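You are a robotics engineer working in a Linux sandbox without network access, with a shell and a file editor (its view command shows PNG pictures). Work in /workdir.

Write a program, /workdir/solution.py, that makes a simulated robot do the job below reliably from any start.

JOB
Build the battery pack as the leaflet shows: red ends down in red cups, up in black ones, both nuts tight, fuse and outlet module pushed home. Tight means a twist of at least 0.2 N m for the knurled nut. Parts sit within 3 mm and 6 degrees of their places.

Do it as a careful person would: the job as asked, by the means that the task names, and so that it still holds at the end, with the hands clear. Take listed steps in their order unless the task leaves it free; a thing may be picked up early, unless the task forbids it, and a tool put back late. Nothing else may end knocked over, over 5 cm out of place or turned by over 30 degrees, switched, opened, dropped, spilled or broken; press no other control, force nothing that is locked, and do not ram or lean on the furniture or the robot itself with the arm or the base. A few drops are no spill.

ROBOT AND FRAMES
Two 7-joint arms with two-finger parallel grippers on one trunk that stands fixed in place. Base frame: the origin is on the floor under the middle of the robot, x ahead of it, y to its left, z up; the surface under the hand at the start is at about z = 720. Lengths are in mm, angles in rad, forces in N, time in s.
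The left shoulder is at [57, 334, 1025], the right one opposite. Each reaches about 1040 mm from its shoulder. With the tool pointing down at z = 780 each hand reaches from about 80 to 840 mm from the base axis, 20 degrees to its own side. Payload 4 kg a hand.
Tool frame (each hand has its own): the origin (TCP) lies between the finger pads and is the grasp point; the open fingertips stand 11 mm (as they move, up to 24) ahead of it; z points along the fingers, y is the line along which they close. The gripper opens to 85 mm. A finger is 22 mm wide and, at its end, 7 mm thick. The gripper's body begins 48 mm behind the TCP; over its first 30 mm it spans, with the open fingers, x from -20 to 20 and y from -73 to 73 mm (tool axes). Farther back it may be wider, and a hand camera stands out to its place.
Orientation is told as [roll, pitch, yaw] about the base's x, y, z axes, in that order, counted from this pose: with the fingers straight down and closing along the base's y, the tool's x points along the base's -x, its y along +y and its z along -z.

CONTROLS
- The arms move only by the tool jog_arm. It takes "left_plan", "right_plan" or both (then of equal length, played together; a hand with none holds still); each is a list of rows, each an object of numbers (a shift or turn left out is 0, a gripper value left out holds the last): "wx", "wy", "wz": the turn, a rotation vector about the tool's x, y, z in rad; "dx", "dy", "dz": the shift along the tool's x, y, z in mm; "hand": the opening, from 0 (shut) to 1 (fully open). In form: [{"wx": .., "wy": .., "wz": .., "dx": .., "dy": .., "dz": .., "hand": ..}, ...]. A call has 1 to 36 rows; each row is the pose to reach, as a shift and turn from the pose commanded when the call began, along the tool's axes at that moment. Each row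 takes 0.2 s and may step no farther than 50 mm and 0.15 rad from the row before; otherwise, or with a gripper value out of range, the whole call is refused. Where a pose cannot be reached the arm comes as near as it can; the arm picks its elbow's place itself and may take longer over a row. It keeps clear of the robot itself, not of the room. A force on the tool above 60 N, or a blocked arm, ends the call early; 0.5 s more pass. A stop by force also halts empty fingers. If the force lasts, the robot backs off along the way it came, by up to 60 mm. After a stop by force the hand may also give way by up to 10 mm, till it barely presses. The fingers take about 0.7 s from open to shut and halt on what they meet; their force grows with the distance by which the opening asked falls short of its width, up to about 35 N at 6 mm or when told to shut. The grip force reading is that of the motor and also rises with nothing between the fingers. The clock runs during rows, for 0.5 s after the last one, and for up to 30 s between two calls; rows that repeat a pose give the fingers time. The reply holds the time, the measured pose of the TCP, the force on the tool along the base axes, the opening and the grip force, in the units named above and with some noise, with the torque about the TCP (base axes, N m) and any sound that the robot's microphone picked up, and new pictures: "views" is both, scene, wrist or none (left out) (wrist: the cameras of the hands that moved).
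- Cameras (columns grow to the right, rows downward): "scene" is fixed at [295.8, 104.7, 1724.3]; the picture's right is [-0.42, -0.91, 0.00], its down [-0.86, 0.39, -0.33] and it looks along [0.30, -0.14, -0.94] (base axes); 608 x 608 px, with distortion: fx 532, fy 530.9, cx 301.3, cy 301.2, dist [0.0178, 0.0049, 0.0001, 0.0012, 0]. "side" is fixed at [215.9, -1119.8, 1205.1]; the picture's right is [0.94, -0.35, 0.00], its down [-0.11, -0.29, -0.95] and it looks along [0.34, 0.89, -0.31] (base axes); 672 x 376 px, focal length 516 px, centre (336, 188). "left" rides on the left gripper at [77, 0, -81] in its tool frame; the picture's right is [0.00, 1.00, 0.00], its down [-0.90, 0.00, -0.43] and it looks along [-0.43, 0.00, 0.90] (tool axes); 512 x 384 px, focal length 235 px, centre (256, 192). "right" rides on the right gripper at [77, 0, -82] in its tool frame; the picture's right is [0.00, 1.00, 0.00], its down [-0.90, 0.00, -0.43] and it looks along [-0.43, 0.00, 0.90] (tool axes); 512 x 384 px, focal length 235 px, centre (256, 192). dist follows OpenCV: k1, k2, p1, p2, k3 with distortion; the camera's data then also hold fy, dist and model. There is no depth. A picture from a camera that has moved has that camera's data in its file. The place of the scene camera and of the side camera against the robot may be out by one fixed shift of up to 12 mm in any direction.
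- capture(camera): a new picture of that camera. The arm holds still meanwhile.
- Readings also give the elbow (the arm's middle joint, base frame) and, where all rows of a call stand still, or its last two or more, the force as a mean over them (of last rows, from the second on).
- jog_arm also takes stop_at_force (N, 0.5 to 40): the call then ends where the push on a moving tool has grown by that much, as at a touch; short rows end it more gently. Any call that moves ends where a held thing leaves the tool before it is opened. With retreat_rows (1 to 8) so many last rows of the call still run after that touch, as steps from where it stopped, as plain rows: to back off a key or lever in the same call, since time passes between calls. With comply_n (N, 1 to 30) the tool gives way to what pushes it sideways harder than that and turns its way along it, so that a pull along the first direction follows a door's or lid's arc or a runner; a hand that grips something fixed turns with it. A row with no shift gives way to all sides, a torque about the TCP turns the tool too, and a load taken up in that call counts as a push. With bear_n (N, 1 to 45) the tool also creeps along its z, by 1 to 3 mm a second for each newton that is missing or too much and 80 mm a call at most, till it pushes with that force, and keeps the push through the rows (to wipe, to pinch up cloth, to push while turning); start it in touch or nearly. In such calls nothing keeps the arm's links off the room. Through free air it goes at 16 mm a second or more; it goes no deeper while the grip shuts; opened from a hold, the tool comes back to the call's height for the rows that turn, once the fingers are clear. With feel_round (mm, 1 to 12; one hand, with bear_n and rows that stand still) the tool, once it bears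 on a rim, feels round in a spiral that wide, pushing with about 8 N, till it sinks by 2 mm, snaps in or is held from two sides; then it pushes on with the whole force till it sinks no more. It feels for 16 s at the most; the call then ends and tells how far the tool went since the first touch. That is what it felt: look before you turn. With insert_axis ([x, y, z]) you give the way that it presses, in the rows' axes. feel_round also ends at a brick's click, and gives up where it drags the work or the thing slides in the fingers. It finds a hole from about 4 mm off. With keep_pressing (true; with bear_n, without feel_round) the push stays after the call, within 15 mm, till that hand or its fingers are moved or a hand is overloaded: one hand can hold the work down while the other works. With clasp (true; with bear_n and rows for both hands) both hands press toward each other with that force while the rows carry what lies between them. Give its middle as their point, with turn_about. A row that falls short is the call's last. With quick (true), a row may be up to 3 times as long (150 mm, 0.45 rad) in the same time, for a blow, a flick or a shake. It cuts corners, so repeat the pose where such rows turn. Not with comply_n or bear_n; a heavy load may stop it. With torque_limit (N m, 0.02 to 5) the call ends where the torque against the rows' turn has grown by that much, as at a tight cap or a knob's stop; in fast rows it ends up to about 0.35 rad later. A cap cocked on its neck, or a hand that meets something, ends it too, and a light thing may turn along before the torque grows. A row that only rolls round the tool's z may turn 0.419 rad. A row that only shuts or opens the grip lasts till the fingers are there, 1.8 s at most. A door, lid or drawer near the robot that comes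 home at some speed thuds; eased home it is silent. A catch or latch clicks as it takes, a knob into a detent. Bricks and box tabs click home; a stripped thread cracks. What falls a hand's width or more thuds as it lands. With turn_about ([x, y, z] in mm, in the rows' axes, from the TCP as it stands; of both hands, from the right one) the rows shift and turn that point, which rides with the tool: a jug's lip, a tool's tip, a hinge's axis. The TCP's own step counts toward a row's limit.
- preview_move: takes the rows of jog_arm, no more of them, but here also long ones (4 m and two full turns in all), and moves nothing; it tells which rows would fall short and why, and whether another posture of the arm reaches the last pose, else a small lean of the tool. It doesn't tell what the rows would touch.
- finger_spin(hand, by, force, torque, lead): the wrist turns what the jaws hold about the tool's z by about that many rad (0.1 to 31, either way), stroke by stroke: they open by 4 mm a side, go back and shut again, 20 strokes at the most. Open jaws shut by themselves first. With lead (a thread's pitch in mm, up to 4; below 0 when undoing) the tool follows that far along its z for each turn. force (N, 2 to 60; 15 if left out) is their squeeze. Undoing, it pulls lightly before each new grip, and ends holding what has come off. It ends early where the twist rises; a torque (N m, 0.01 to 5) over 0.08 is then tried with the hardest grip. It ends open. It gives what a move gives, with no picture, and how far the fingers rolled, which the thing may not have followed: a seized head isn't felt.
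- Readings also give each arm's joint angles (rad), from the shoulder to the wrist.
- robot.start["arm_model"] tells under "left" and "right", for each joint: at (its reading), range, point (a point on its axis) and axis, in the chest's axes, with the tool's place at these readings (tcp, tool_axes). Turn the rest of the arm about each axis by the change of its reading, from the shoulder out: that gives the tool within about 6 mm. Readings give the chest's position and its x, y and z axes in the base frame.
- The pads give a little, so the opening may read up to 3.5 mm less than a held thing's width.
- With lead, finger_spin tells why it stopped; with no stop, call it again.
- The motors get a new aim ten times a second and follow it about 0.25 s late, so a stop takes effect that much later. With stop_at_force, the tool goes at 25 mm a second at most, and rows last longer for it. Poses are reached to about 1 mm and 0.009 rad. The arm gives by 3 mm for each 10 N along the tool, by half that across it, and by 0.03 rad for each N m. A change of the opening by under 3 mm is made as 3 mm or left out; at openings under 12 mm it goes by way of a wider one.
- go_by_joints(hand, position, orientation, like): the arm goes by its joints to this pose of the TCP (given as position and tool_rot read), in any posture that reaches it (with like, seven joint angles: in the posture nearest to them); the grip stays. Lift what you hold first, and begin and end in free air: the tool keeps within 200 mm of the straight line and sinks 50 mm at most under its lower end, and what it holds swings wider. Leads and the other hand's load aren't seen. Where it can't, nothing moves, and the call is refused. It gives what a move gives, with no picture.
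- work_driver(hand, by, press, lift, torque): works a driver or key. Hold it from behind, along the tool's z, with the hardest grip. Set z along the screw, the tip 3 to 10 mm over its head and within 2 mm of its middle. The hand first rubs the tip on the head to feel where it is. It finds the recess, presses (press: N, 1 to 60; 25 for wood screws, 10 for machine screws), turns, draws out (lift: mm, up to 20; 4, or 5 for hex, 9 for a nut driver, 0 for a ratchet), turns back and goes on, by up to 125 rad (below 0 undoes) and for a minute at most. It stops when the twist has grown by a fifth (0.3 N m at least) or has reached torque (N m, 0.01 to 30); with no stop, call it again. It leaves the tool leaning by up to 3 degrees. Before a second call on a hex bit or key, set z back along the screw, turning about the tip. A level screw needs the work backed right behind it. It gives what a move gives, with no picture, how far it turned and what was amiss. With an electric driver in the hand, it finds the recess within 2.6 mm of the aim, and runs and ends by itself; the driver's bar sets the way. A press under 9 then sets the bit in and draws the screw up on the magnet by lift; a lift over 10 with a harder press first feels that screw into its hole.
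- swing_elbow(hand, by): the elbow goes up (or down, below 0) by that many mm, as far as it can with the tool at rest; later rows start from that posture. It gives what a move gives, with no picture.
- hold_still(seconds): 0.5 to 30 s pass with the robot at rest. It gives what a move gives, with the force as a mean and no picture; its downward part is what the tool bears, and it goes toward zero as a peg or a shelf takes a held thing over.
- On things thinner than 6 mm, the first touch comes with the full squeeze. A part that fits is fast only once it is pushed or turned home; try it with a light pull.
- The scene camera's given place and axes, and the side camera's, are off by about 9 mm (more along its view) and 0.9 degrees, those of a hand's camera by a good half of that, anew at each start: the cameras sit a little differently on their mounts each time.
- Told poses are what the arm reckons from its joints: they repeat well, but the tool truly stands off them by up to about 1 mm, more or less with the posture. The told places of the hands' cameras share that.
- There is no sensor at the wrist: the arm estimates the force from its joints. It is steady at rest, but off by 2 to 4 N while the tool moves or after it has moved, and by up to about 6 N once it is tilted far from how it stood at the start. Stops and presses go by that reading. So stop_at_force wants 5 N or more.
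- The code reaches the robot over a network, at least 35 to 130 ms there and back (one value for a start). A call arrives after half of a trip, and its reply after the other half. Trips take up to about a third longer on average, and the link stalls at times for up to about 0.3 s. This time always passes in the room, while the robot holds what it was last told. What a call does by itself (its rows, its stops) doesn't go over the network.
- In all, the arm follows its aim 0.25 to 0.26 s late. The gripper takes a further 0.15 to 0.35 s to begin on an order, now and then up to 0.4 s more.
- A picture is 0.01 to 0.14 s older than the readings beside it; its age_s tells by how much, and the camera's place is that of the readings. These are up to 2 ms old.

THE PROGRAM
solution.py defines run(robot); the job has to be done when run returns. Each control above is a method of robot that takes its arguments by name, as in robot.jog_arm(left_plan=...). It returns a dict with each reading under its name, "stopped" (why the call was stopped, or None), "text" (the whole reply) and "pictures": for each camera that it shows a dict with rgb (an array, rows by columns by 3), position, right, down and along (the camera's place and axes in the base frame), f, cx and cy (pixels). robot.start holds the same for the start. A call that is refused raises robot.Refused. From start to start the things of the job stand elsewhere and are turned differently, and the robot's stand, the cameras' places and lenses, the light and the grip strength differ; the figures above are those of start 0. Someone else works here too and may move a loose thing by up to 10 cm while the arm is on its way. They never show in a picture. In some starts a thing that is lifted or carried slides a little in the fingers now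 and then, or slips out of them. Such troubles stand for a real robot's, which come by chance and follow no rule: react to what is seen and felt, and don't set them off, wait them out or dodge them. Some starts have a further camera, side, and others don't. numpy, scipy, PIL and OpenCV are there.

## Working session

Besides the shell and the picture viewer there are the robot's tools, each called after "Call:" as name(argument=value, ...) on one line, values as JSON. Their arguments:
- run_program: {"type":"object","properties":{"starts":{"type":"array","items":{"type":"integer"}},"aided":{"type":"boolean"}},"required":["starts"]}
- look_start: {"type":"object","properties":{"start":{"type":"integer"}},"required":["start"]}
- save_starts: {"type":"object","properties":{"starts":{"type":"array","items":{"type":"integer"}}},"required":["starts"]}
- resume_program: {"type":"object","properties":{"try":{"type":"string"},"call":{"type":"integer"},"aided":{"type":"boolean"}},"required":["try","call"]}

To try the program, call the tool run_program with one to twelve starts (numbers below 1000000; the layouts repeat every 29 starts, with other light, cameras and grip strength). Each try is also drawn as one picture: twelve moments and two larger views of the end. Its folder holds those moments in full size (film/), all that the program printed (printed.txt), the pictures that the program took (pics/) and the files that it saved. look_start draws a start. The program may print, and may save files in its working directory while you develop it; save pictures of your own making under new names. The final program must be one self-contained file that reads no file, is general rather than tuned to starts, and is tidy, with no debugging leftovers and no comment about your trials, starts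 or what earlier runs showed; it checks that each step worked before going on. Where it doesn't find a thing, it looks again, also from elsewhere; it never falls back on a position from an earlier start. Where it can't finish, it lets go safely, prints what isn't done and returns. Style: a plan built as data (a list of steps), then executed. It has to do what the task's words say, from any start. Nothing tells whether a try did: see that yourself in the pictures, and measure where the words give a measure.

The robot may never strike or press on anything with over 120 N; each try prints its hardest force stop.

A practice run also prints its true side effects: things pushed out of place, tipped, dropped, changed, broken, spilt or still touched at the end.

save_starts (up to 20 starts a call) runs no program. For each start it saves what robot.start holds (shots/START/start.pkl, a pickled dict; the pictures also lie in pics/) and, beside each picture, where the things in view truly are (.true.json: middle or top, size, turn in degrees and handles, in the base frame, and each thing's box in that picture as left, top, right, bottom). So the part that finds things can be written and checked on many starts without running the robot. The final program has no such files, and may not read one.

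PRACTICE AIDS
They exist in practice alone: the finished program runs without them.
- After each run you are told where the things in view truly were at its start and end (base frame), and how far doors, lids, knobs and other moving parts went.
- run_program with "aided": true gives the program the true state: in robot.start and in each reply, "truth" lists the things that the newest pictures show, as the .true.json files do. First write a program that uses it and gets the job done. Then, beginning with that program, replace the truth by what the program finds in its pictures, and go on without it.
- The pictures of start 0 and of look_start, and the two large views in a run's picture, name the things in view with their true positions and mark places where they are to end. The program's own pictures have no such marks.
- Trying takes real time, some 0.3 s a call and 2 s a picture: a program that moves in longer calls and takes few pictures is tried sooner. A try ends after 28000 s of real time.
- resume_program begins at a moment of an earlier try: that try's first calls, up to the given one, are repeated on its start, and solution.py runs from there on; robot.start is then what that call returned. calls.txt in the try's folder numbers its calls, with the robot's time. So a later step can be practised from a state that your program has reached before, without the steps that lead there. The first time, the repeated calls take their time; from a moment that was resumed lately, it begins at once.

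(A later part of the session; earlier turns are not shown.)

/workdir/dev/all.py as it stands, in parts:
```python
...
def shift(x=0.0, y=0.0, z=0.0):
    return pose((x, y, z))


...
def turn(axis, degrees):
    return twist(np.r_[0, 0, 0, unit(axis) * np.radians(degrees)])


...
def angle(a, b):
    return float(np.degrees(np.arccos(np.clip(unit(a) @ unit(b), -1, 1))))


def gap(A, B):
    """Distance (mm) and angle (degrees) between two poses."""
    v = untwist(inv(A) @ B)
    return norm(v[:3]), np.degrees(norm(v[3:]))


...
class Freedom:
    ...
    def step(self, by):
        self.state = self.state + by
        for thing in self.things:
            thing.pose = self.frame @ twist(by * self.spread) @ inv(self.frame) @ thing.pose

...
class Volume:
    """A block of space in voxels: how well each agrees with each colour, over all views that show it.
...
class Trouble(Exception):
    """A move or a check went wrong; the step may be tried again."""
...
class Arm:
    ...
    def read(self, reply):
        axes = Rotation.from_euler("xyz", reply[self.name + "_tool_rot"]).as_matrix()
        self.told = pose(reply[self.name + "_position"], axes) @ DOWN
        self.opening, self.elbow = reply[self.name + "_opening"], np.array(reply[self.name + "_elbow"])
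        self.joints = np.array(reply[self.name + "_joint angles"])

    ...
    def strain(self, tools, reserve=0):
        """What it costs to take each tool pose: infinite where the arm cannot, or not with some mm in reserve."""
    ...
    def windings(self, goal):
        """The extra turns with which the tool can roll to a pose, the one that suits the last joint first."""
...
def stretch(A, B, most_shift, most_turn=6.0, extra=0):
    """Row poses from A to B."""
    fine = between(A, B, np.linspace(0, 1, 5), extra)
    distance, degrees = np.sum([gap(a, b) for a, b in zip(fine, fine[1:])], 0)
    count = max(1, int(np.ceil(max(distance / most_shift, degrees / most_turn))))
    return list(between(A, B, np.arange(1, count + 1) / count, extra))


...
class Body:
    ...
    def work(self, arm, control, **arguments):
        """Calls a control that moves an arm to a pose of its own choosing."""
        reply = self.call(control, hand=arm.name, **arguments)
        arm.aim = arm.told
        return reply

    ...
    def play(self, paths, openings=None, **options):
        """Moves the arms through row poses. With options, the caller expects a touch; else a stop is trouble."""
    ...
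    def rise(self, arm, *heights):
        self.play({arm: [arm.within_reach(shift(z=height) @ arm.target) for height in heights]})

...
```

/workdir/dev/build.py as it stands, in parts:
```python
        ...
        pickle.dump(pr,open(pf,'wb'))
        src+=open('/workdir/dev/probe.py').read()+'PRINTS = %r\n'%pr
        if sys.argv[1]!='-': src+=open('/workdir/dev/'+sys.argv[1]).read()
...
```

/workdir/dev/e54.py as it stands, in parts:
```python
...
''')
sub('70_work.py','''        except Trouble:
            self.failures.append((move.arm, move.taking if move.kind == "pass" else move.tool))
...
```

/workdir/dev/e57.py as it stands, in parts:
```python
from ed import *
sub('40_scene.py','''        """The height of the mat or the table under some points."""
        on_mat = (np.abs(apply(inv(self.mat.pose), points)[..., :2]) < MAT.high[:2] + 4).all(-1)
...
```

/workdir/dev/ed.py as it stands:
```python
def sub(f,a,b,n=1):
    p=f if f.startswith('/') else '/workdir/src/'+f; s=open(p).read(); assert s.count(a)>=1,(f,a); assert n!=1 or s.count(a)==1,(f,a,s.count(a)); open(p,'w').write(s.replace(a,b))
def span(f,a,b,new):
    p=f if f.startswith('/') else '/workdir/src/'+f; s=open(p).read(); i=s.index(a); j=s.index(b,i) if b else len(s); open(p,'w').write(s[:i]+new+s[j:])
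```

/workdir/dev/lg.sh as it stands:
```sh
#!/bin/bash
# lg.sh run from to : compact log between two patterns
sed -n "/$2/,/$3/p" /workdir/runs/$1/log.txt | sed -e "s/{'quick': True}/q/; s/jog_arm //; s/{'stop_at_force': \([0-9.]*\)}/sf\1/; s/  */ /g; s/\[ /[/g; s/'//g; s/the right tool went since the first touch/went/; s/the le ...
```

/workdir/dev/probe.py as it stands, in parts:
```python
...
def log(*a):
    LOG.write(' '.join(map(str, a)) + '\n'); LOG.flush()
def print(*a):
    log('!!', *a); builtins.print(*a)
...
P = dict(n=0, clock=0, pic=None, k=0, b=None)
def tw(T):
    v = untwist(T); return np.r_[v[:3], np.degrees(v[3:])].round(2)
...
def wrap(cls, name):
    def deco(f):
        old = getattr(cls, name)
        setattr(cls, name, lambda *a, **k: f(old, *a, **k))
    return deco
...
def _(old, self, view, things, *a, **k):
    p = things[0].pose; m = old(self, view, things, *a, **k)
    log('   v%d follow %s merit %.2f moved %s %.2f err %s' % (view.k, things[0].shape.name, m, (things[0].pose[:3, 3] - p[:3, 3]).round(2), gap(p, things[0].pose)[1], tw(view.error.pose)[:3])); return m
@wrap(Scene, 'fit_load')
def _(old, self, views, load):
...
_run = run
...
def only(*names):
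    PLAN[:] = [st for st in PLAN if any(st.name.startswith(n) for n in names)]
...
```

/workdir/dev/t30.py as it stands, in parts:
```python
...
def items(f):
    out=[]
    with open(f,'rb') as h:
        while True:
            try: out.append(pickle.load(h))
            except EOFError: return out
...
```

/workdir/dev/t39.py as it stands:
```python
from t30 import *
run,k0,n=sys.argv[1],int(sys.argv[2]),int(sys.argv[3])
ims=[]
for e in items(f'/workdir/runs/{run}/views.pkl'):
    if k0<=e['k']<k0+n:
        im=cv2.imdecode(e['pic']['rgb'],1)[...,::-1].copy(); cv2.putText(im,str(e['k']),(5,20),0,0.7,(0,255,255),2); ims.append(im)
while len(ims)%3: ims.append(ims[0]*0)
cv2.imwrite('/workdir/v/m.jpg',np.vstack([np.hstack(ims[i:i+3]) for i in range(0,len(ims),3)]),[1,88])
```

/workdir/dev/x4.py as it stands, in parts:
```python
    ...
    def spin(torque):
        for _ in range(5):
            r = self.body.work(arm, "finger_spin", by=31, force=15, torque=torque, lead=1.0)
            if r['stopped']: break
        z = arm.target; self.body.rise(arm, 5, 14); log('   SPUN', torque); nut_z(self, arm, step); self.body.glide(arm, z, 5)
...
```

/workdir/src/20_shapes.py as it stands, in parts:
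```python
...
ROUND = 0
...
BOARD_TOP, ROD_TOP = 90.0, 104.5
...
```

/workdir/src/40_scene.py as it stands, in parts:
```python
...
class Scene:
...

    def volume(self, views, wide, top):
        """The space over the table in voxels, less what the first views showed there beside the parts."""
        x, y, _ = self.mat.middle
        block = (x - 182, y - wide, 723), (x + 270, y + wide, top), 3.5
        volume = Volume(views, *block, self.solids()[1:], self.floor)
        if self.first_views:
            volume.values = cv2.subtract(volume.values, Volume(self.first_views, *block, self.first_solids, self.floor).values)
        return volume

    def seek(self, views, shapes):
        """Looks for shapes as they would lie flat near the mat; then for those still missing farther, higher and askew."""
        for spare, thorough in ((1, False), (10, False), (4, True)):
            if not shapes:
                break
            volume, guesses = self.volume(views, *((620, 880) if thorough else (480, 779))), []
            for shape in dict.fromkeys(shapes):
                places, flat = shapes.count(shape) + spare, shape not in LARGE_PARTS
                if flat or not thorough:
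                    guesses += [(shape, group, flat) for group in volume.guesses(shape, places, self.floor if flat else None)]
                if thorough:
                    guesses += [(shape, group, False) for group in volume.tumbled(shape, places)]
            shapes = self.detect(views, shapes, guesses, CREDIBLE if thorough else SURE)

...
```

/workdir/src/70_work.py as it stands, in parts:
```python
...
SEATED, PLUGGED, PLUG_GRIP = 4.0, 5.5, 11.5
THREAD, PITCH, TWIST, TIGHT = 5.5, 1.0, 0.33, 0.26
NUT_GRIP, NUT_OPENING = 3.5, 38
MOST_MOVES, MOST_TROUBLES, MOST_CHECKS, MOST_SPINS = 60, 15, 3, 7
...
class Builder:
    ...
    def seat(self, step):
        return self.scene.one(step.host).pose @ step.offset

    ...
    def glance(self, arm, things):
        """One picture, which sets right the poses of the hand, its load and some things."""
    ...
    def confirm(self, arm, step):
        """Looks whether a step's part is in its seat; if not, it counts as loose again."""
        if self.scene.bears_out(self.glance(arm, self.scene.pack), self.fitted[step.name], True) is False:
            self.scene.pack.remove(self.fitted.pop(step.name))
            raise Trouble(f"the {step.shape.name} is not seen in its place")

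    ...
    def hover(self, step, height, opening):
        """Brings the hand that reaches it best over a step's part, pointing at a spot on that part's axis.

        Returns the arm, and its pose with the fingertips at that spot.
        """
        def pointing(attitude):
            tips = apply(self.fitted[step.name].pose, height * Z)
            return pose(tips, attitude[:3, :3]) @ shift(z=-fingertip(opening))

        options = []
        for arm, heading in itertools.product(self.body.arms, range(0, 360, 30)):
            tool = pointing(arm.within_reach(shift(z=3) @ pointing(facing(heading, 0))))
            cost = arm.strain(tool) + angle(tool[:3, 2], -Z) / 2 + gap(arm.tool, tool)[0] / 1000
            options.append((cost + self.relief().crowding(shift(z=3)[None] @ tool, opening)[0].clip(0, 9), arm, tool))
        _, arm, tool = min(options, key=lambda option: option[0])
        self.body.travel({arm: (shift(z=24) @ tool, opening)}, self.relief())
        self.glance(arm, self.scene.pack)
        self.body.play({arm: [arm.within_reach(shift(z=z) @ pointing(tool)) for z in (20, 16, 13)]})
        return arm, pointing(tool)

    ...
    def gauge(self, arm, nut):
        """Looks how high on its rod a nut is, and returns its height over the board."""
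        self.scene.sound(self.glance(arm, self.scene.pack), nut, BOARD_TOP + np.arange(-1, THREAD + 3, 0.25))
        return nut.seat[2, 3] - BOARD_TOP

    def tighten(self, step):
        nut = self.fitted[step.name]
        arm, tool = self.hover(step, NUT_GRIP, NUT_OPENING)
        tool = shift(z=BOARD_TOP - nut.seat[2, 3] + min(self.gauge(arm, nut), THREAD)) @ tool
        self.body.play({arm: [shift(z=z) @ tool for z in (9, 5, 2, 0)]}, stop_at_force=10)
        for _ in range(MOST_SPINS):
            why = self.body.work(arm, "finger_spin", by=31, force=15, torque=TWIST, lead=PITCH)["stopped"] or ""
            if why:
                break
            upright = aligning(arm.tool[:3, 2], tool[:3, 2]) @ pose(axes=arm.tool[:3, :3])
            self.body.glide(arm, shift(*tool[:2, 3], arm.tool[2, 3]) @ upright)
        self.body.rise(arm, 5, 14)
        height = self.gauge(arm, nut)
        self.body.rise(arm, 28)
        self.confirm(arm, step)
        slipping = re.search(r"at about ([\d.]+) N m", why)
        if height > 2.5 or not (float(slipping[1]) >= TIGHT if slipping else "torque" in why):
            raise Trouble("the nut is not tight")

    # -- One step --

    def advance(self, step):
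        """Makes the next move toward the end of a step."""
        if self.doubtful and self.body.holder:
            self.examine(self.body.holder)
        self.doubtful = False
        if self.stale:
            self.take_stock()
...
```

```bash
cd /workdir/dev; python - <<'EOF'
from ed import *
span('40_scene.py','    def volume(','        volume = Volume(views, *block','''    def volume(self, views, far, wide, top):
        """The space over the table in voxels, less what the first views showed there beside the parts."""
        x, y, _ = self.mat.middle
        block = (x - 182, y - wide, 723), (x + far, y + wide, top), 3.5
''')
sub('40_scene.py','((620, 880) if thorough else (480, 779))','((390, 620, 880) if thorough else (270, 480, 779))')
sub('/workdir/dev/probe.py','''    p = things[0].pose; m = old(self, view, things, *a, **k)
''','''    p = things[0].pose; m = old(self, view, things, *a, **k)
    if P.get('quiet'): return m
''')
sub('/workdir/dev/probe.py','''@wrap(Scene, 'fit_load')''','''@wrap(Scene, 'turn_round')
def _(old, self, view, thing):
    P['quiet'] = True; r = old(self, view, thing); P['quiet'] = False
    if r: log('   TURNED ROUND', thing.shape.name)
    return r
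@wrap(Scene, 'fit_load')''')
EOF
../dev/lg.sh 020_start88 "STEP outlet" "END" 200 | grep "MOVE\|!!\|STOCK\| v[0-9]" | cut -c1-170 | head -20; timeout 500 python t38.py 020_start88 152 12 outlet | cut -c1-200; python t39.py 020_start88 152 12
```

```text
 MOVE fetch right cost 9.3 [881.2 -306. 752.7] z [0.44 -0.25 -0.87] y [-0.49 -0.87 -0. ] 29.5 1.8s
 v151 follow outlet merit 0.01 moved [0.18 -0.3 0. ] 0.91 err [-0.01 -0. -0. ]
!! outlet module: the outlet is not where it was
STOCK missing [outlet] 
!! outlet module: no outlet was found
STOCK missing [] outl[968 -296 742]/75
 MOVE push right cost 25.9 [960.2 -286. 783. ] z [0.72 0.41 -0.56] y [-0.5 0.87 -0. ] 0 1.6s
 v188 follow outlet merit 0.00 moved [0. 0. 0.] 0.00 err [0. 0. 0.]
!! outlet module: the outlet is not where it was
STOCK missing [outlet] 
!! outlet module: no outlet was found
STOCK missing [] outl[911 81 735]/90
 MOVE fetch left cost 8.1 [886. 82.2 750.6] z [0.79 -0.02 -0.62] y [-0.03 -1. -0. ] 35.7 2.7s
 v225 follow outlet merit 0.34 moved [-0.13 -0.45 0. ] 0.73 err [0.08 -0.01 -0.02]
!! outlet module: the fingers did not shut on the outlet
STOCK missing [outlet] 
!! outlet module: no outlet was found
STOCK missing [outlet] 
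!! outlet module: no outlet was found
STOCK missing [outlet] 
   review 2.8s
   __init__ 2.7s
   __init__ 2.7s
   guesses 0.2s
   detect 0.9s
   __init__ 2.8s
   __init__ 2.8s
   guesses 0.5s
   detect 3.7s
   __init__ 5.2s
   __init__ 5.5s
   guesses 1.0s
   tumbled 1.0s
fit outlet True [ 982. -301.  735.] [ 0.  0. -1.] -> [ 980.  -300.3  735. ] [ 0.  0. -1.] 0.52 vol 0.47 all 0.51 5
fit outlet True [ 996. -308.  735.] [ 0.  0. -1.] -> [ 981.2 -297.9  735. ] [ 0.  0. -1.] 0.61 vol 0.51 all 0.60 5
fit outlet False [ 979. -298.  739.] [-0.16  0.01 -0.99] -> [ 979.8 -298.3  736.9] [ 0.02 -0.04 -1.  ] 0.62 vol 0.51 all 0.62 5
fit outlet False [ 979. -299.  737.] [ 0.02  0.27 -0.96] -> [ 979.8 -298.3  736.8] [ 0.02 -0.04 -1.  ] 0.62 vol 0.51 all 0.62 5
fit outlet False [ 977. -299.  740.] [-0.4   0.16 -0.9 ] -> [ 979.  -299.7  736.9] [-0.02 -0.12 -0.99] 0.58 vol 0.48 all 0.58 5
fit outlet False [ 978. -298.  730.] [ 0.16 -0.01  0.99] -> [ 979.7 -298.9  728.1] [-0.02  0.04  1.  ] 0.52 vol 0.51 all 0.53 5
fit outlet False [ 978. -298.  730.] [ 0.16 -0.01  0.99] -> [ 979.7 -298.9  728.1] [-0.02  0.04  1.  ] 0.52 vol 0.51 all 0.53 5
fit outlet False [ 979. -298.  739.] [-0.16  0.01 -0.99] -> [ 979.9 -298.3  736.8] [ 0.02 -0.04 -1.  ] 0.62 vol 0.51 all 0.62 5
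fit outlet False [ 979. -298.  739.] [-0.16  0.01 -0.99] -> [ 979.8 -298.3  736.9] [ 0.02 -0.04 -1.  ] 0.62 vol 0.51 all 0.62 5
fit outlet False [ 979. -298.  739.] [-0.16  0.01 -0.99] -> [ 979.1 -296.2  735.5] [-0.   -0.12 -0.99] 0.50 vol 0.39 all 0.51 5
fit outlet False [ 980. -298.  737.] [ 0.02 -0.04 -1.  ] -> [ 980.  -298.1  736.7] [ 0.03 -0.03 -1.  ] 0.63 vol 0.51 all 0.63 5
fit outlet False [ 980. -298.  737.] [ 0.02 -0.04 -1.  ] -> [ 980.  -298.1  736.7] [ 0.03 -0.03 -1.  ] 0.63 vol 0.51 all 0.63 5
fit outlet False [ 980. -298.  737.] [ 0.02 -0.04 -1.  ] -> [ 980.  -298.1  736.7] [ 0.03 -0.03 -1.  ] 0.63 vol 0.51 all 0.63 5
fit outlet False [ 980. -298.  737.] [ 0.02 -0.04 -1.  ] -> [ 980.  -298.1  736.7] [ 0.03 -0.03 -1.  ] 0.63 vol 0.51 all 0.63 5
fit outlet False [ 979. -300.  737.] [-0.02 -0.12 -0.99] -> [ 979.9 -298.4  736.7] [ 0.02 -0.05 -1.  ] 0.62 vol 0.51 all 0.62 5
fit outlet False [ 986. -303.  735.] [-0.1   0.18 -0.98] -> [ 979.8 -298.5  736.8] [ 0.01 -0.05 -1.  ] 0.61 vol 0.51 all 0.61 5
fit outlet False [ 980. -298.  737.] [ 0.01 -0.05 -1.  ] -> [ 980.  -298.1  736.7] [ 0.02 -0.04 -1.  ] 0.62 vol 0.52 all 0.62 5
fit outlet False [ 980. -297.  738.] [ 0.24  0.35 -0.91] -> [ 979.9 -297.9  737.1] [ 0.08  0.07 -0.99] 0.60 vol 0.51 all 0.60 5
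fit outlet False [ 980. -299.  728.] [-0.01  0.05  1.  ] -> [ 979.8 -299.   728. ] [-0.02  0.05  1.  ] 0.52 vol 0.51 all 0.53 5
fit outlet False [ 980. -299.  728.] [-0.01  0.05  1.  ] -> [ 979.8 -299.   728. ] [-0.02  0.05  1.  ] 0.52 vol 0.51 all 0.53 5
fit outlet False [ 980. -298.  737.] [ 0.01 -0.05 -1.  ] -> [ 980.  -298.1  736.7] [ 0.02 -0.04 -1.  ] 0.62 vol 0.50 all 0.62 5
fit outlet False [ 980. -298.  737.] [ 0.01 -0.05 -1.  ] -> [ 980.  -298.1  736.7] [ 0.02 -0.04 -1.  ] 0.62 vol 0.52 all 0.62 5
fit outlet False [ 980. -298.  737.] [ 0.01 -0.05 -1.  ] -> [ 979.3 -296.3  734.8] [-0.02 -0.1  -0.99] 0.51 vol 0.38 all 0.51 5
fit outlet False [ 980. -298.  737.] [ 0.01 -0.05 -1.  ] -> [ 979.3 -296.3  734.8] [-0.02 -0.1  -0.99] 0.51 vol 0.43 all 0.51 5
fit outlet False [ 980. -298.  737.] [ 0.02 -0.04 -1.  ] -> [ 980.2 -297.8  736.7] [ 0.04 -0.   -1.  ] 0.64 vol 0.51 all 0.64 5
fit outlet False [ 980. -298.  737.] [ 0.02 -0.04 -1.  ] -> [ 980.2 -297.8  736.7] [ 0.04 -0.   -1.  ] 0.64 vol 0.52 all 0.64 5
fit outlet False [ 980. -298.  737.] [ 0.02 -0.04 -1.  ] -> [ 980.2 -297.8  736.7] [ 0.04 -0.   -1.  ] 0.64 vol 0.52 all 0.64 5
fit outlet False [ 980. -298.  737.] [ 0.08  0.07 -0.99] -> [ 979.9 -298.3  736.7] [ 0.02 -0.04 -1.  ] 0.62 vol 0.51 all 0.62 5
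fit outlet False [ 979. -296.  735.] [-0.02 -0.1  -0.99] -> [ 979.6 -296.2  734.3] [-0.04 -0.1  -0.99] 0.51 vol 0.38 all 0.51 5
fit outlet False [ 973. -294.  743.] [-0.34  0.08 -0.94] -> [ 979.9 -298.3  736.7] [ 0.02 -0.04 -1.  ] 0.62 vol 0.51 all 0.62 5
fit outlet False [ 973. -294.  743.] [-0.34  0.08 -0.94] -> [ 979.9 -298.3  736.7] [ 0.02 -0.04 -1.  ] 0.62 vol 0.51 all 0.62 5
fit outlet False [ 981. -298.  735.] [ 0.  0. -1.] -> [ 980.2 -297.8  736.7] [ 0.04 -0.   -1.  ] 0.64 vol 0.52 all 0.64 5
   detect 52.8s
cpu 86 [] [('outlet', array([ 981., -298.,  735.]), array([ 0.,  0., -1.]))]
```

View /workdir/v/m.jpg

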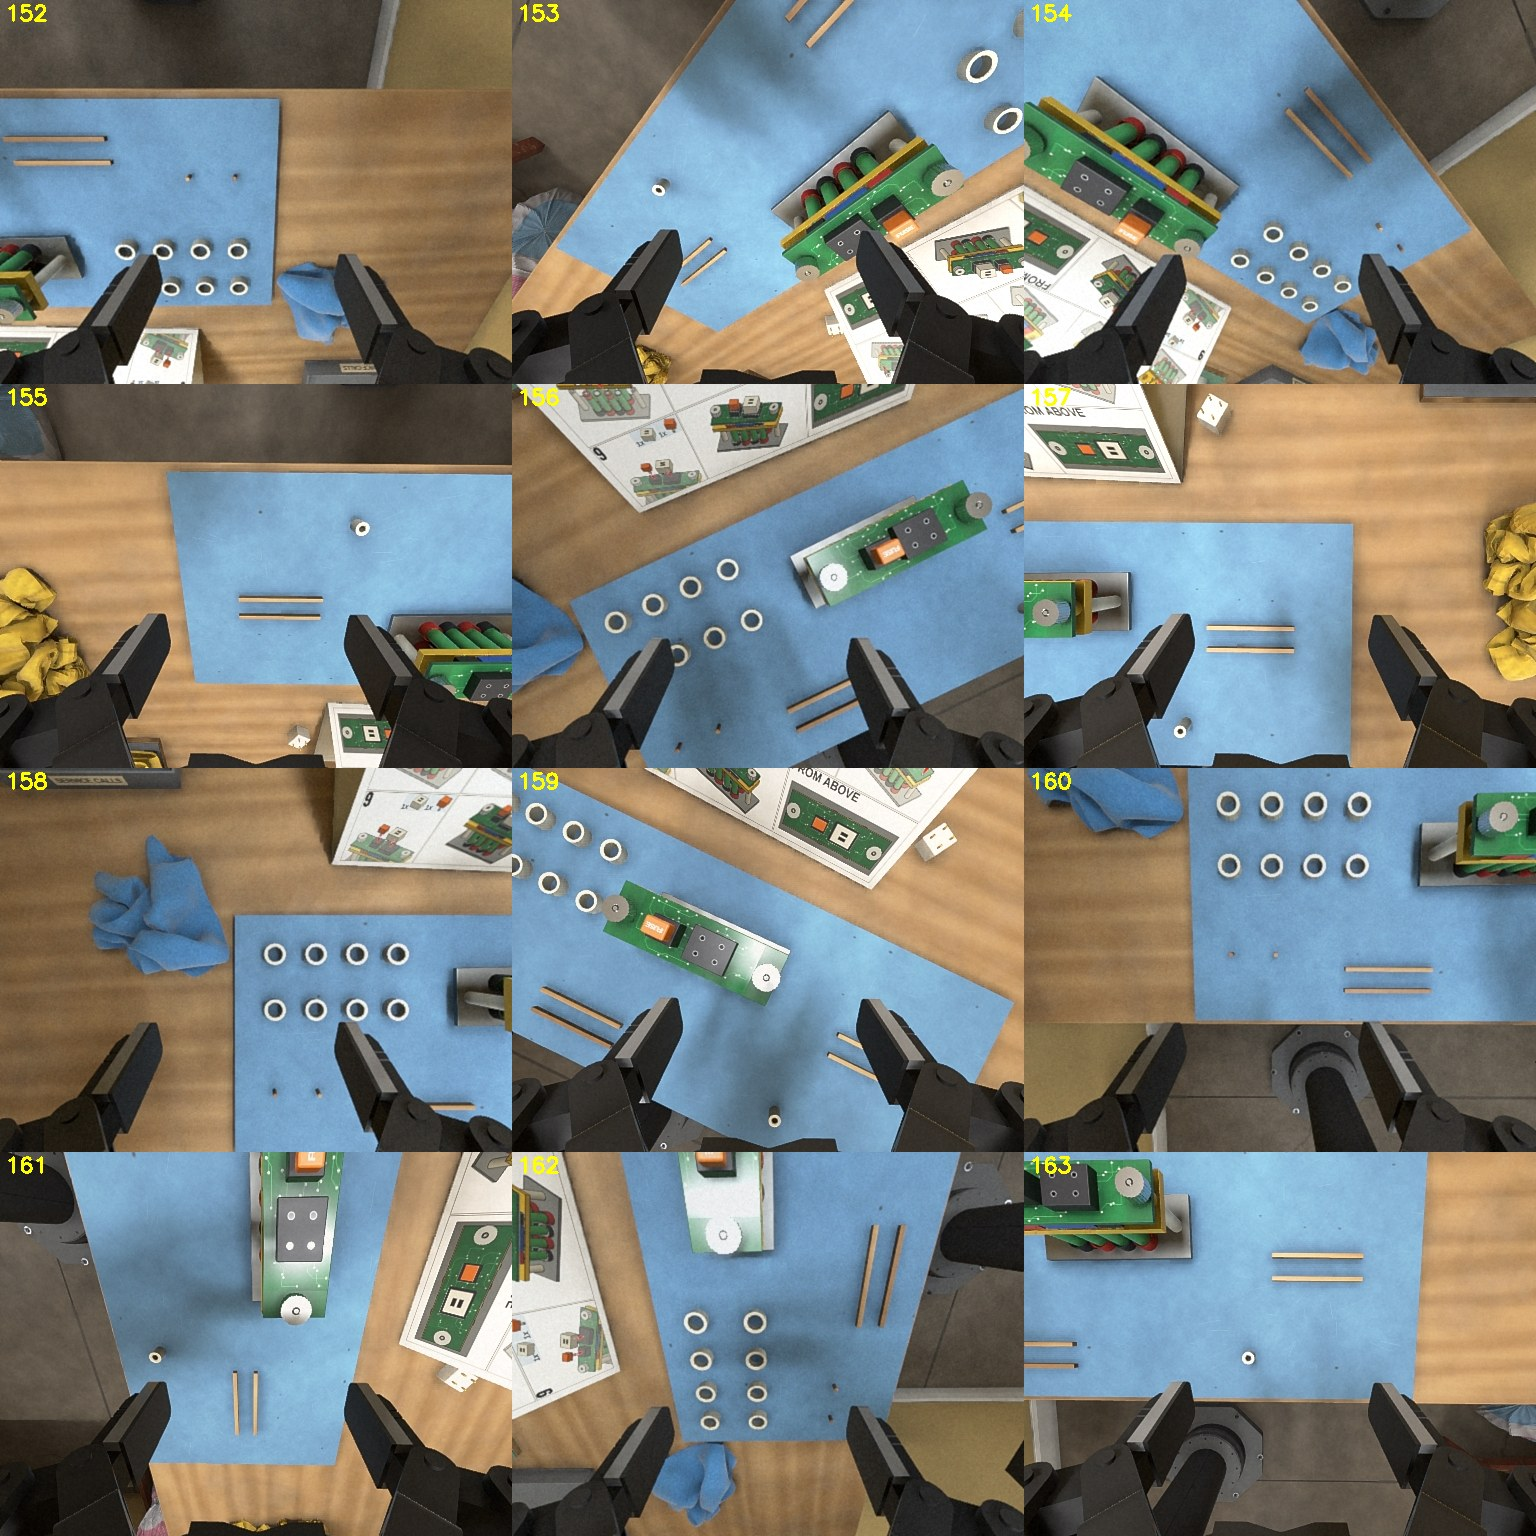

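```bash
cd /workdir/dev; cat > t60.py <<'EOF'
import re,glob,sys,numpy as np
np.set_printoptions(precision=1,suppress=True,linewidth=200)
num=lambda s:np.array([float(x) for x in re.findall(r'-?\d+\.?\d*',s)])
for d in sorted(sum([glob.glob('/workdir/runs/'+a+'*') for a in sys.argv[1:]],[])):
    L=open(d+'/log.txt').read().split('\n'); G=[i for i,l in enumerate(L) if 'GAUGE' in l]; out=''
    for i,j in zip(G[::2],G[1::2]):
        a,b=num(L[i].split('base')[1]),num(L[j].split('base')[1]); sp=[l for l in L[i:j] if 'finger_spin' in l]
        if not sp: continue
        first=next(l for l in L[i:j] if 'jog_arm' in l); p0=num(re.search(r' [LR] \[([^]]*)\]',first)[1]); p1=num(re.search(r' [LR] \[([^]]*)\]',sp[-1])[1])
        mv=[l for l in L[:i] if 'MOVE deliver' in l][-1]; z=num(re.search(r' z \[([^]]*)\]',mv)[1])
        out+=' | %s y%4.0f lean %.0f n%d base %s hand %s'%('R' if 'right' in sp[0] else 'L',p0[1],np.degrees(np.arccos(min(1,np.sqrt(1-z[0]**2-z[1]**2)))),len(sp),(b-a)[[0,1,5]],(p1-p0)[:2])
    print(d[-2:],'baseY %.0f'%a[1] if G else '',out[:170])
EOF
python t60.py 019 020; dev=1; ./lg.sh 020_start77 "STEP nut 1" "STEP nut 2" 200 | sed -n '/bears nut/,$p' | grep -v "follow\|miss"
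```

```text
61 baseY -140  | R y -63 lean 2 n3 base [ 0.   0.8 -0.2] hand [0.2 0.9] | R y-217 lean 0 n4 base [-0.2 -0.3 -0.1] hand [-1.2 -0.8]
62 baseY -89  | R y -13 lean 6 n4 base [-1.1  0.6  0.3] hand [-0.6  0.9] | R y-167 lean 0 n4 base [-0.4 -0.4  0.1] hand [-0.5 -0.5]
63 baseY -140  | R y -63 lean 2 n3 base [-0.4 -0.1 -0.2] hand [0.4 0.3] | R y-218 lean 0 n3 base [-0.6  0.   0.2] hand [ 0.5 -0.7]
64 baseY -192  | R y-115 lean 0 n3 base [ 0.2 -0.2 -0.4] hand [0.3 0.6] | R y-269 lean 0 n3 base [ 0.  -0.3  0. ] hand [-0.3 -0.7]
65 baseY -41  | L y  38 lean 4 n3 base [-0.2 -0.1  0. ] hand [-0.1  0.1] | R y-119 lean 0 n4 base [-0.3 -0.4 -0.2] hand [-0.4 -0.5]
66 baseY -89  | R y -13 lean 6 n3 base [-1.1  1.   0.5] hand [-1.4  1.3] | R y-168 lean 0 n3 base [-0.1 -0.2 -0.2] hand [-0.4  0.3]
67 baseY -139  | R y -62 lean 2 n6 base [ 0.6  0.4 -0.8] hand [1.3 0.4] | R y-217 lean 0 n4 base [-0.6 -0.6  0.3] hand [-0.1 -0.8]
68 baseY -38  | L y  39 lean 4 n3 base [ 0.9  1.1 -1. ] hand [1.9 2.9] | R y-116 lean 0 n3 base [-0.5  0.2 -0.1] hand [-0.7 -0.4]
69 baseY -140  | R y -63 lean 2 n3 base [ 0.1  0.6 -0.2] hand [0.1 1.2] | R y-218 lean 0 n3 base [-0.4 -0.2  0.2] hand [-0.5 -0.1]
70 baseY -89  | R y -12 lean 6 n3 base [-2.1  1.1  0.7] hand [-3.   0.7] | R y-167 lean 0 n3 base [-0.5 -0.8 -0. ] hand [-0.1 -0.2]
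71 baseY 11  | L y  86 lean 0 n4 base [ 0.1  0.6 -0.4] hand [0.  1.3] | R y -67 lean 2 n3 base [-0.2  0.   0.1] hand [ 0.2 -0.8]
72 baseY -89  | R y -13 lean 6 n3 base [-2.9  2.   1.2] hand [-4.9  1.2] | R y-167 lean 0 n3 base [-0.4 -0.3  0.1] hand [ 0.5 -0.7]
73 baseY -38  | L y  38 lean 4 n3 base [ 3.   1.1 -1.8] hand [5.2 1.2] | R y-116 lean 0 n3 base [-0.5 -0.2 -0.3] hand [-1.  -1.1]
74 baseY -189  | R y-112 lean 0 n3 base [-0.1  0.2 -0.1] hand [0.6 0.4] | R y-268 lean 0 n3 base [ 0.2 -0.1  0.1] hand [-0.2 -0.1]
75 baseY -88  | R y -13 lean 6 n3 base [-2.3  2.3  2. ] hand [-5.5  2.7] | R y-167 lean 0 n3 base [-0.5 -0.5  0.1] hand [-0.6 -0.1]
76 baseY -88  | R y -13 lean 6 n3 base [-3.1  1.7  1.3] hand [-4.4  2.3] | R y-166 lean 0 n3 base [-0.2 -0.2 -0.1] hand [-1.1 -0.2]
77 baseY -85  | R y -13 lean 6 n3 base [-7.2  4.1  3.5] hand [-7.7  1.1] | R y-163 lean 0 n3 base [-0.3  0.  -0. ] hand [ 0.1 -0.9]
78 baseY -190  | R y-113 lean 0 n3 base [ 0.1  0.6 -0.2] hand [0.1 0.2] | R y-268 lean 0 n4 base [-0.2 -0.8 -0.1] hand [-0.7 -0.7]
79 baseY -89  | R y -13 lean 6 n3 base [-1.6  0.8  1. ] hand [-2.1  1.3] | R y-167 lean 0 n7 base [-0.8  0.7 -0.3] hand [-1.2 -0.8] | R y-168 lean 0 n7 base [-0.5  0.   0. ] hand [-1.
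87 baseY -40  | L y  37 lean 4 n7 base [-0.2  0.9 -0. ] hand [0.3 2.1] | R y-118 lean 0 n3 base [-1.1 -0.5 -0.2] hand [-0.7 -0.2]
88 baseY -90  | R y -14 lean 6 n3 base [-1.9  1.5  0.8] hand [-2.2  1. ] | R y-168 lean 0 n3 base [-0.6 -0.1  0.2] hand [-1.1 -0.6]
89 baseY -39  | L y  37 lean 4 n3 base [0.1 0.8 0. ] hand [1.2 1.3] | R y-117 lean 0 n3 base [-0.7 -0.1  0.2] hand [-0.6 -0.1]
 v132 bears nut True share 1.00 [0.82 0.97] [719. -12. 835.]
 #454 t629.7 q R [718.1 -12.5 877.4] r4 e[-0.2 0.4 0.1]/0.37 F[-1. -1.9 -1.3] o37.2 q7 0.6 E[416 -157 1167]
 #456 t631.1 R [718.5 -12.9 866.7] r3 e[-0.3 -0.2 -0.1]/0.53 F[-1.8 -1.2 -2. ] o37.2
 GAUGE 5.50 base [720.32 -89.82 732. 0. 0. 0.26]
 #458 t632.9 sf10 R [718.6 -12.9 853.8] r4 e[-0.2 -0.2 0.1]/0.28 F[-0.7 0.1 0. ] o37.2
 #459 t697.1 finger_spin {hand: right, by: 31, force: 15, torque: 0.33, lead: 1.0} R [717.1 -11.5 850.1] F[-3.6 0.5 -0.2] o37.9 q7 -2.7 E[420 -148 1146]
 > {fingers rolled: 15.882, strokes: 6} 
 #460 t697.9 R [717.8 -11.9 850.2] r1 e[-1. 0.8 0.1]/0.51 F[-3.5 0.8 -0.2] o37.9
 #461 t780.0 finger_spin {hand: right, by: 31, force: 15, torque: 0.33, lead: 1.0} R [715.3 -10.7 848.1] F[-1.1 -0.9 -0.6] o38.9 q7 -1.4 E[420 -155 1155]
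 > {fingers rolled: 14.416, strokes: 7} 
 #462 t780.8 R [718.9 -13.2 849.1] r1 e[0.1 -0.5 1. ]/0.29 F[-1.2 -0.4 -1. ] o38.9
 #463 t824.8 finger_spin {hand: right, by: 31, force: 15, torque: 0.33, lead: 1.0} R [710.9 -11.8 848.2] F[-0.9 -1. -1.8] o39.6 q7 -1.1 E[415 -154 1166]
 > the twist at the wrist rose to the torque asked for {fingers rolled: 4.433, strokes: 5} 
 #464 t825.7 R [710.8 -11.8 862.4] r2 e[-0.1 0. 0.2]/0.11 F[-0.7 -2.1 -1.9] o39.6
 GAUGE 2.00 base [713.11 -85.72 732. 0. 0. 3.74]
 #466 t827.0 R [710.5 -12.3 889.7] r1 e[-0.4 -0.5 -0.6]/0.16 F[-1.6 -1.7 -2.6] o39.6
 v136 bears nut True share 1.00 [0.57 0.46] [707. -8. 831.]
STEP nut 2 t827 call 467
```

```bash
cd /workdir/dev; python - <<'EOF'
from ed import *
span('70_work.py','    def tighten(','    # -- One step --','''    def spin(self, arm, tool, **how):
        """Turns a nut till it stops, each time from a tool pose over its axis. Returns why it stopped, or nothing."""
        for _ in range(MOST_SPINS):
            start = shift(z=min(arm.tool[2, 3] - tool[2, 3], 0)) @ tool
            self.body.play({arm: stretch(arm.target, start, 5, 8, arm.windings(start)[0])})
            why = self.body.work(arm, "finger_spin", lead=PITCH, **how)["stopped"]
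            if why:
                return why
        return ""

    def tighten(self, step):
        """Runs a nut down lightly; then tightens it in short strokes, in which the pads of a leaning hand stay upright."""
        nut = self.fitted[step.name]
        arm, tool = self.hover(step, NUT_GRIP, NUT_OPENING)
        tool = shift(z=BOARD_TOP - nut.seat[2, 3] + min(self.gauge(arm, nut), THREAD)) @ tool
        self.body.play({arm: [shift(z=z) @ tool for z in (9, 5, 2, 0)]}, stop_at_force=10)
        why = self.spin(arm, tool, by=31, force=8, torque=SNUG)
        if why:
            why = self.spin(arm, tool @ turn(Z, -STROKE / 2), by=np.radians(STROKE), force=15, torque=TWIST)
        self.body.rise(arm, 5, 14)
        height = self.gauge(arm, nut)
        self.body.rise(arm, 28)
        self.confirm(arm, step)
        slipping = re.search(r"at about ([\\d.]+) N m", why)
        if height > 2.5 or not (float(slipping[1]) >= TIGHT if slipping else "torque" in why):
            raise Trouble("the nut is not tight")

''')
sub('70_work.py','THREAD, PITCH, TWIST, TIGHT = 5.5, 1.0, 0.33, 0.26','THREAD, PITCH, STROKE = 5.5, 1.0, 50.0\nSNUG, TIGHT, TWIST = 0.07, 0.26, 0.33')
sub('70_work.py','''itertools.product(self.body.arms, range(0, 360, 30)):''','''itertools.product(self.body.arms, range(0, 360, 15)):''')
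sub('70_work.py','''cost = arm.strain(tool) + angle(tool[:3, 2], -Z) / 2 + gap(arm.tool, tool)[0] / 1000''','''cost = arm.strain(tool) + angle(tool[:3, 2], -Z) / 2 + 40 * abs(tool[2, 1]) + gap(arm.tool, tool)[0] / 1000''')
EOF
cat > x9.py <<'EOF'

@wrap(Body, 'work')
def _(old, self, arm, control, **k):
    r = old(self, arm, control, **k)
    if control == 'finger_spin':
        b = P['b']; e = arm.error; b.glance(arm, b.scene.pack); arm.error = e
        log('   SPUN base', tw(b.scene.pack[0].pose)[[0, 1, 5]], 'lean %.1f padtilt %.1f' % (angle(arm.tool[:3, 2], -Z), np.degrees(arm.tool[2, 1])), r['text'][:0])
    return r
def experiment(s, robot):
    only('nut 1'); _run(robot)
EOF
python - <<'EOF'
from t30 import *
print([s['n'] for s in items('/workdir/runs/020_start77/states.pkl') if s and 430<s['n']<470])
EOF
grep -n "hard\|N m" /workdir/runs/0[12]*/log.txt | grep -v "torque asked" | cut -c1-220 | head
```

```text
[438, 438, 443, 452, 467]
/workdir/runs/013_start10/log.txt:509:      > it turns too hard, or the strokes slip, at about 0.36 N m {'fingers rolled': 6.842, 'strokes': 5} 
/workdir/runs/013_start10/log.txt:533:      > it turns too hard, or the strokes slip, at about 0.37 N m {'fingers rolled': 6.423, 'strokes': 6} 
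/workdir/runs/013_start13/log.txt:554:      > it turns too hard, or the strokes slip, at about 0.38 N m {'fingers rolled': 10.28, 'strokes': 6} 
/workdir/runs/015_start49/log.txt:344:      > stopped in row 5 (left hand): the arm was blocked (upper arm on something outside) {'the left upper arm leant on something, up to 67 N': '', 'hardest press of base, trunk or 
/workdir/runs/015_start49/log.txt:347:      >  {'hardest press of base, trunk or arm so far': '66 N', 'stops so far': 1} 
/workdir/runs/015_start49/log.txt:349:      > stopped in row 2 (left hand): the arm was blocked {'the left upper arm leant on something, up to 67 N': '', 'hardest press of base, trunk or arm so far': '66 N', 'stops so fa
/workdir/runs/015_start49/log.txt:352:      > stopped in row 2 (left hand): the arm was blocked (upper arm on something outside) {'the left upper arm leant on something, up to 25 N': '', 'hardest press of base, trunk or 
/workdir/runs/015_start49/log.txt:355:      > stopped in row 2 (left hand): the arm was blocked (upper arm on something outside) {'the left upper arm leant on something, up to 53 N': '', 'hardest press of base, trunk or 
/workdir/runs/015_start49/log.txt:359:      >  {'hardest press of base, trunk or arm so far': '66 N', 'stops so far': 4} 
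/workdir/runs/015_start49/log.txt:361:      > stopped in row 22 (right hand): the force on the tool changed by as much as was asked {'hardest press of base, trunk or arm so far': '66 N', 'stops so far': 4} 
```

```bash
cd /workdir; python dev/build.py x9.py 020_start77 452
```

```text
(no output)
```

Call:
resume_program(try="020_start77", call=452)

```text
start 77: the program ran to its end; ended at 979 s after 85 calls; force stops 0; side effects: none; picture: runs/021_start77/film.png
truly, at the start (base frame, mm): lithium cell middle [588.0, 300.0, 764.0], turned 15.0 degrees; lithium cell middle [641.0, 196.0, 764.0], turned 133.0 degrees; lithium cell middle [624.0, 107.0, 764.0], turned -113.0 degrees; lithium cell middle [864.0, 78.0, 729.0], turned -92.0 degrees; lithium cell middle [753.0, 139.0, 764.0], turned -8.0 degrees; lithium cell middle [750.0, 207.0, 764.0], turned -111.0 degrees; lithium cell middle [515.0, 175.0, 764.0], turned -138.0 degrees; lithium cell middle [668.0, 87.0, 764.0], turned -6.0 degrees; spacer sleeve middle [653.0, 299.0, 760.0], turned 94.0 degrees; spacer sleeve middle [788.0, 168.0, 760.0], turned 81.0 degrees; cell holder middle [550.0, 40.0, 750.0], turned -90.0 degrees; red link middle [621.0, -217.0, 737.0], turned -15.0 degrees; blue link middle [770.0, -320.0, 737.0], turned -90.0 degrees; black link middle [770.0, -390.0, 737.0], turned -90.0 degrees; protection board middle [670.0, -350.0, 752.0], turned -90.0 degrees; knurled nut middle [550.0, -120.0, 739.0], turned -90.0 degrees
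truly, at the end (base frame, mm): lithium cell middle [703.0, -99.0, 773.0], turned -15.0 degrees; lithium cell middle [739.0, -100.0, 773.0], turned 88.0 degrees; lithium cell middle [738.0, -127.0, 773.0], turned 54.0 degrees; lithium cell middle [703.0, -126.0, 773.0], turned 121.0 degrees; lithium cell middle [704.0, -45.0, 773.0], turned -40.0 degrees; lithium cell middle [703.0, -72.0, 773.0], turned 173.0 degrees; lithium cell middle [739.0, -72.0, 773.0], turned -147.0 degrees; lithium cell middle [740.0, -46.0, 773.0], turned -7.0 degrees; spacer sleeve middle [720.0, -164.0, 769.0], turned 110.0 degrees; spacer sleeve middle [722.0, -8.0, 769.0], turned 35.0 degrees; cell holder middle [721.0, -85.0, 806.0], turned -91.0 degrees; red link middle [722.0, -45.0, 811.0], turned 89.0 degrees; blue link middle [721.0, -85.0, 811.0], turned 89.0 degrees; black link middle [720.0, -126.0, 811.0], turned 88.0 degrees; protection board middle [721.0, -86.0, 828.0], turned -91.0 degrees; knurled nut middle [723.0, -8.0, 829.0], turned -132.0 degrees
nut 1: the nut is not tight
END t979 calls 537
```

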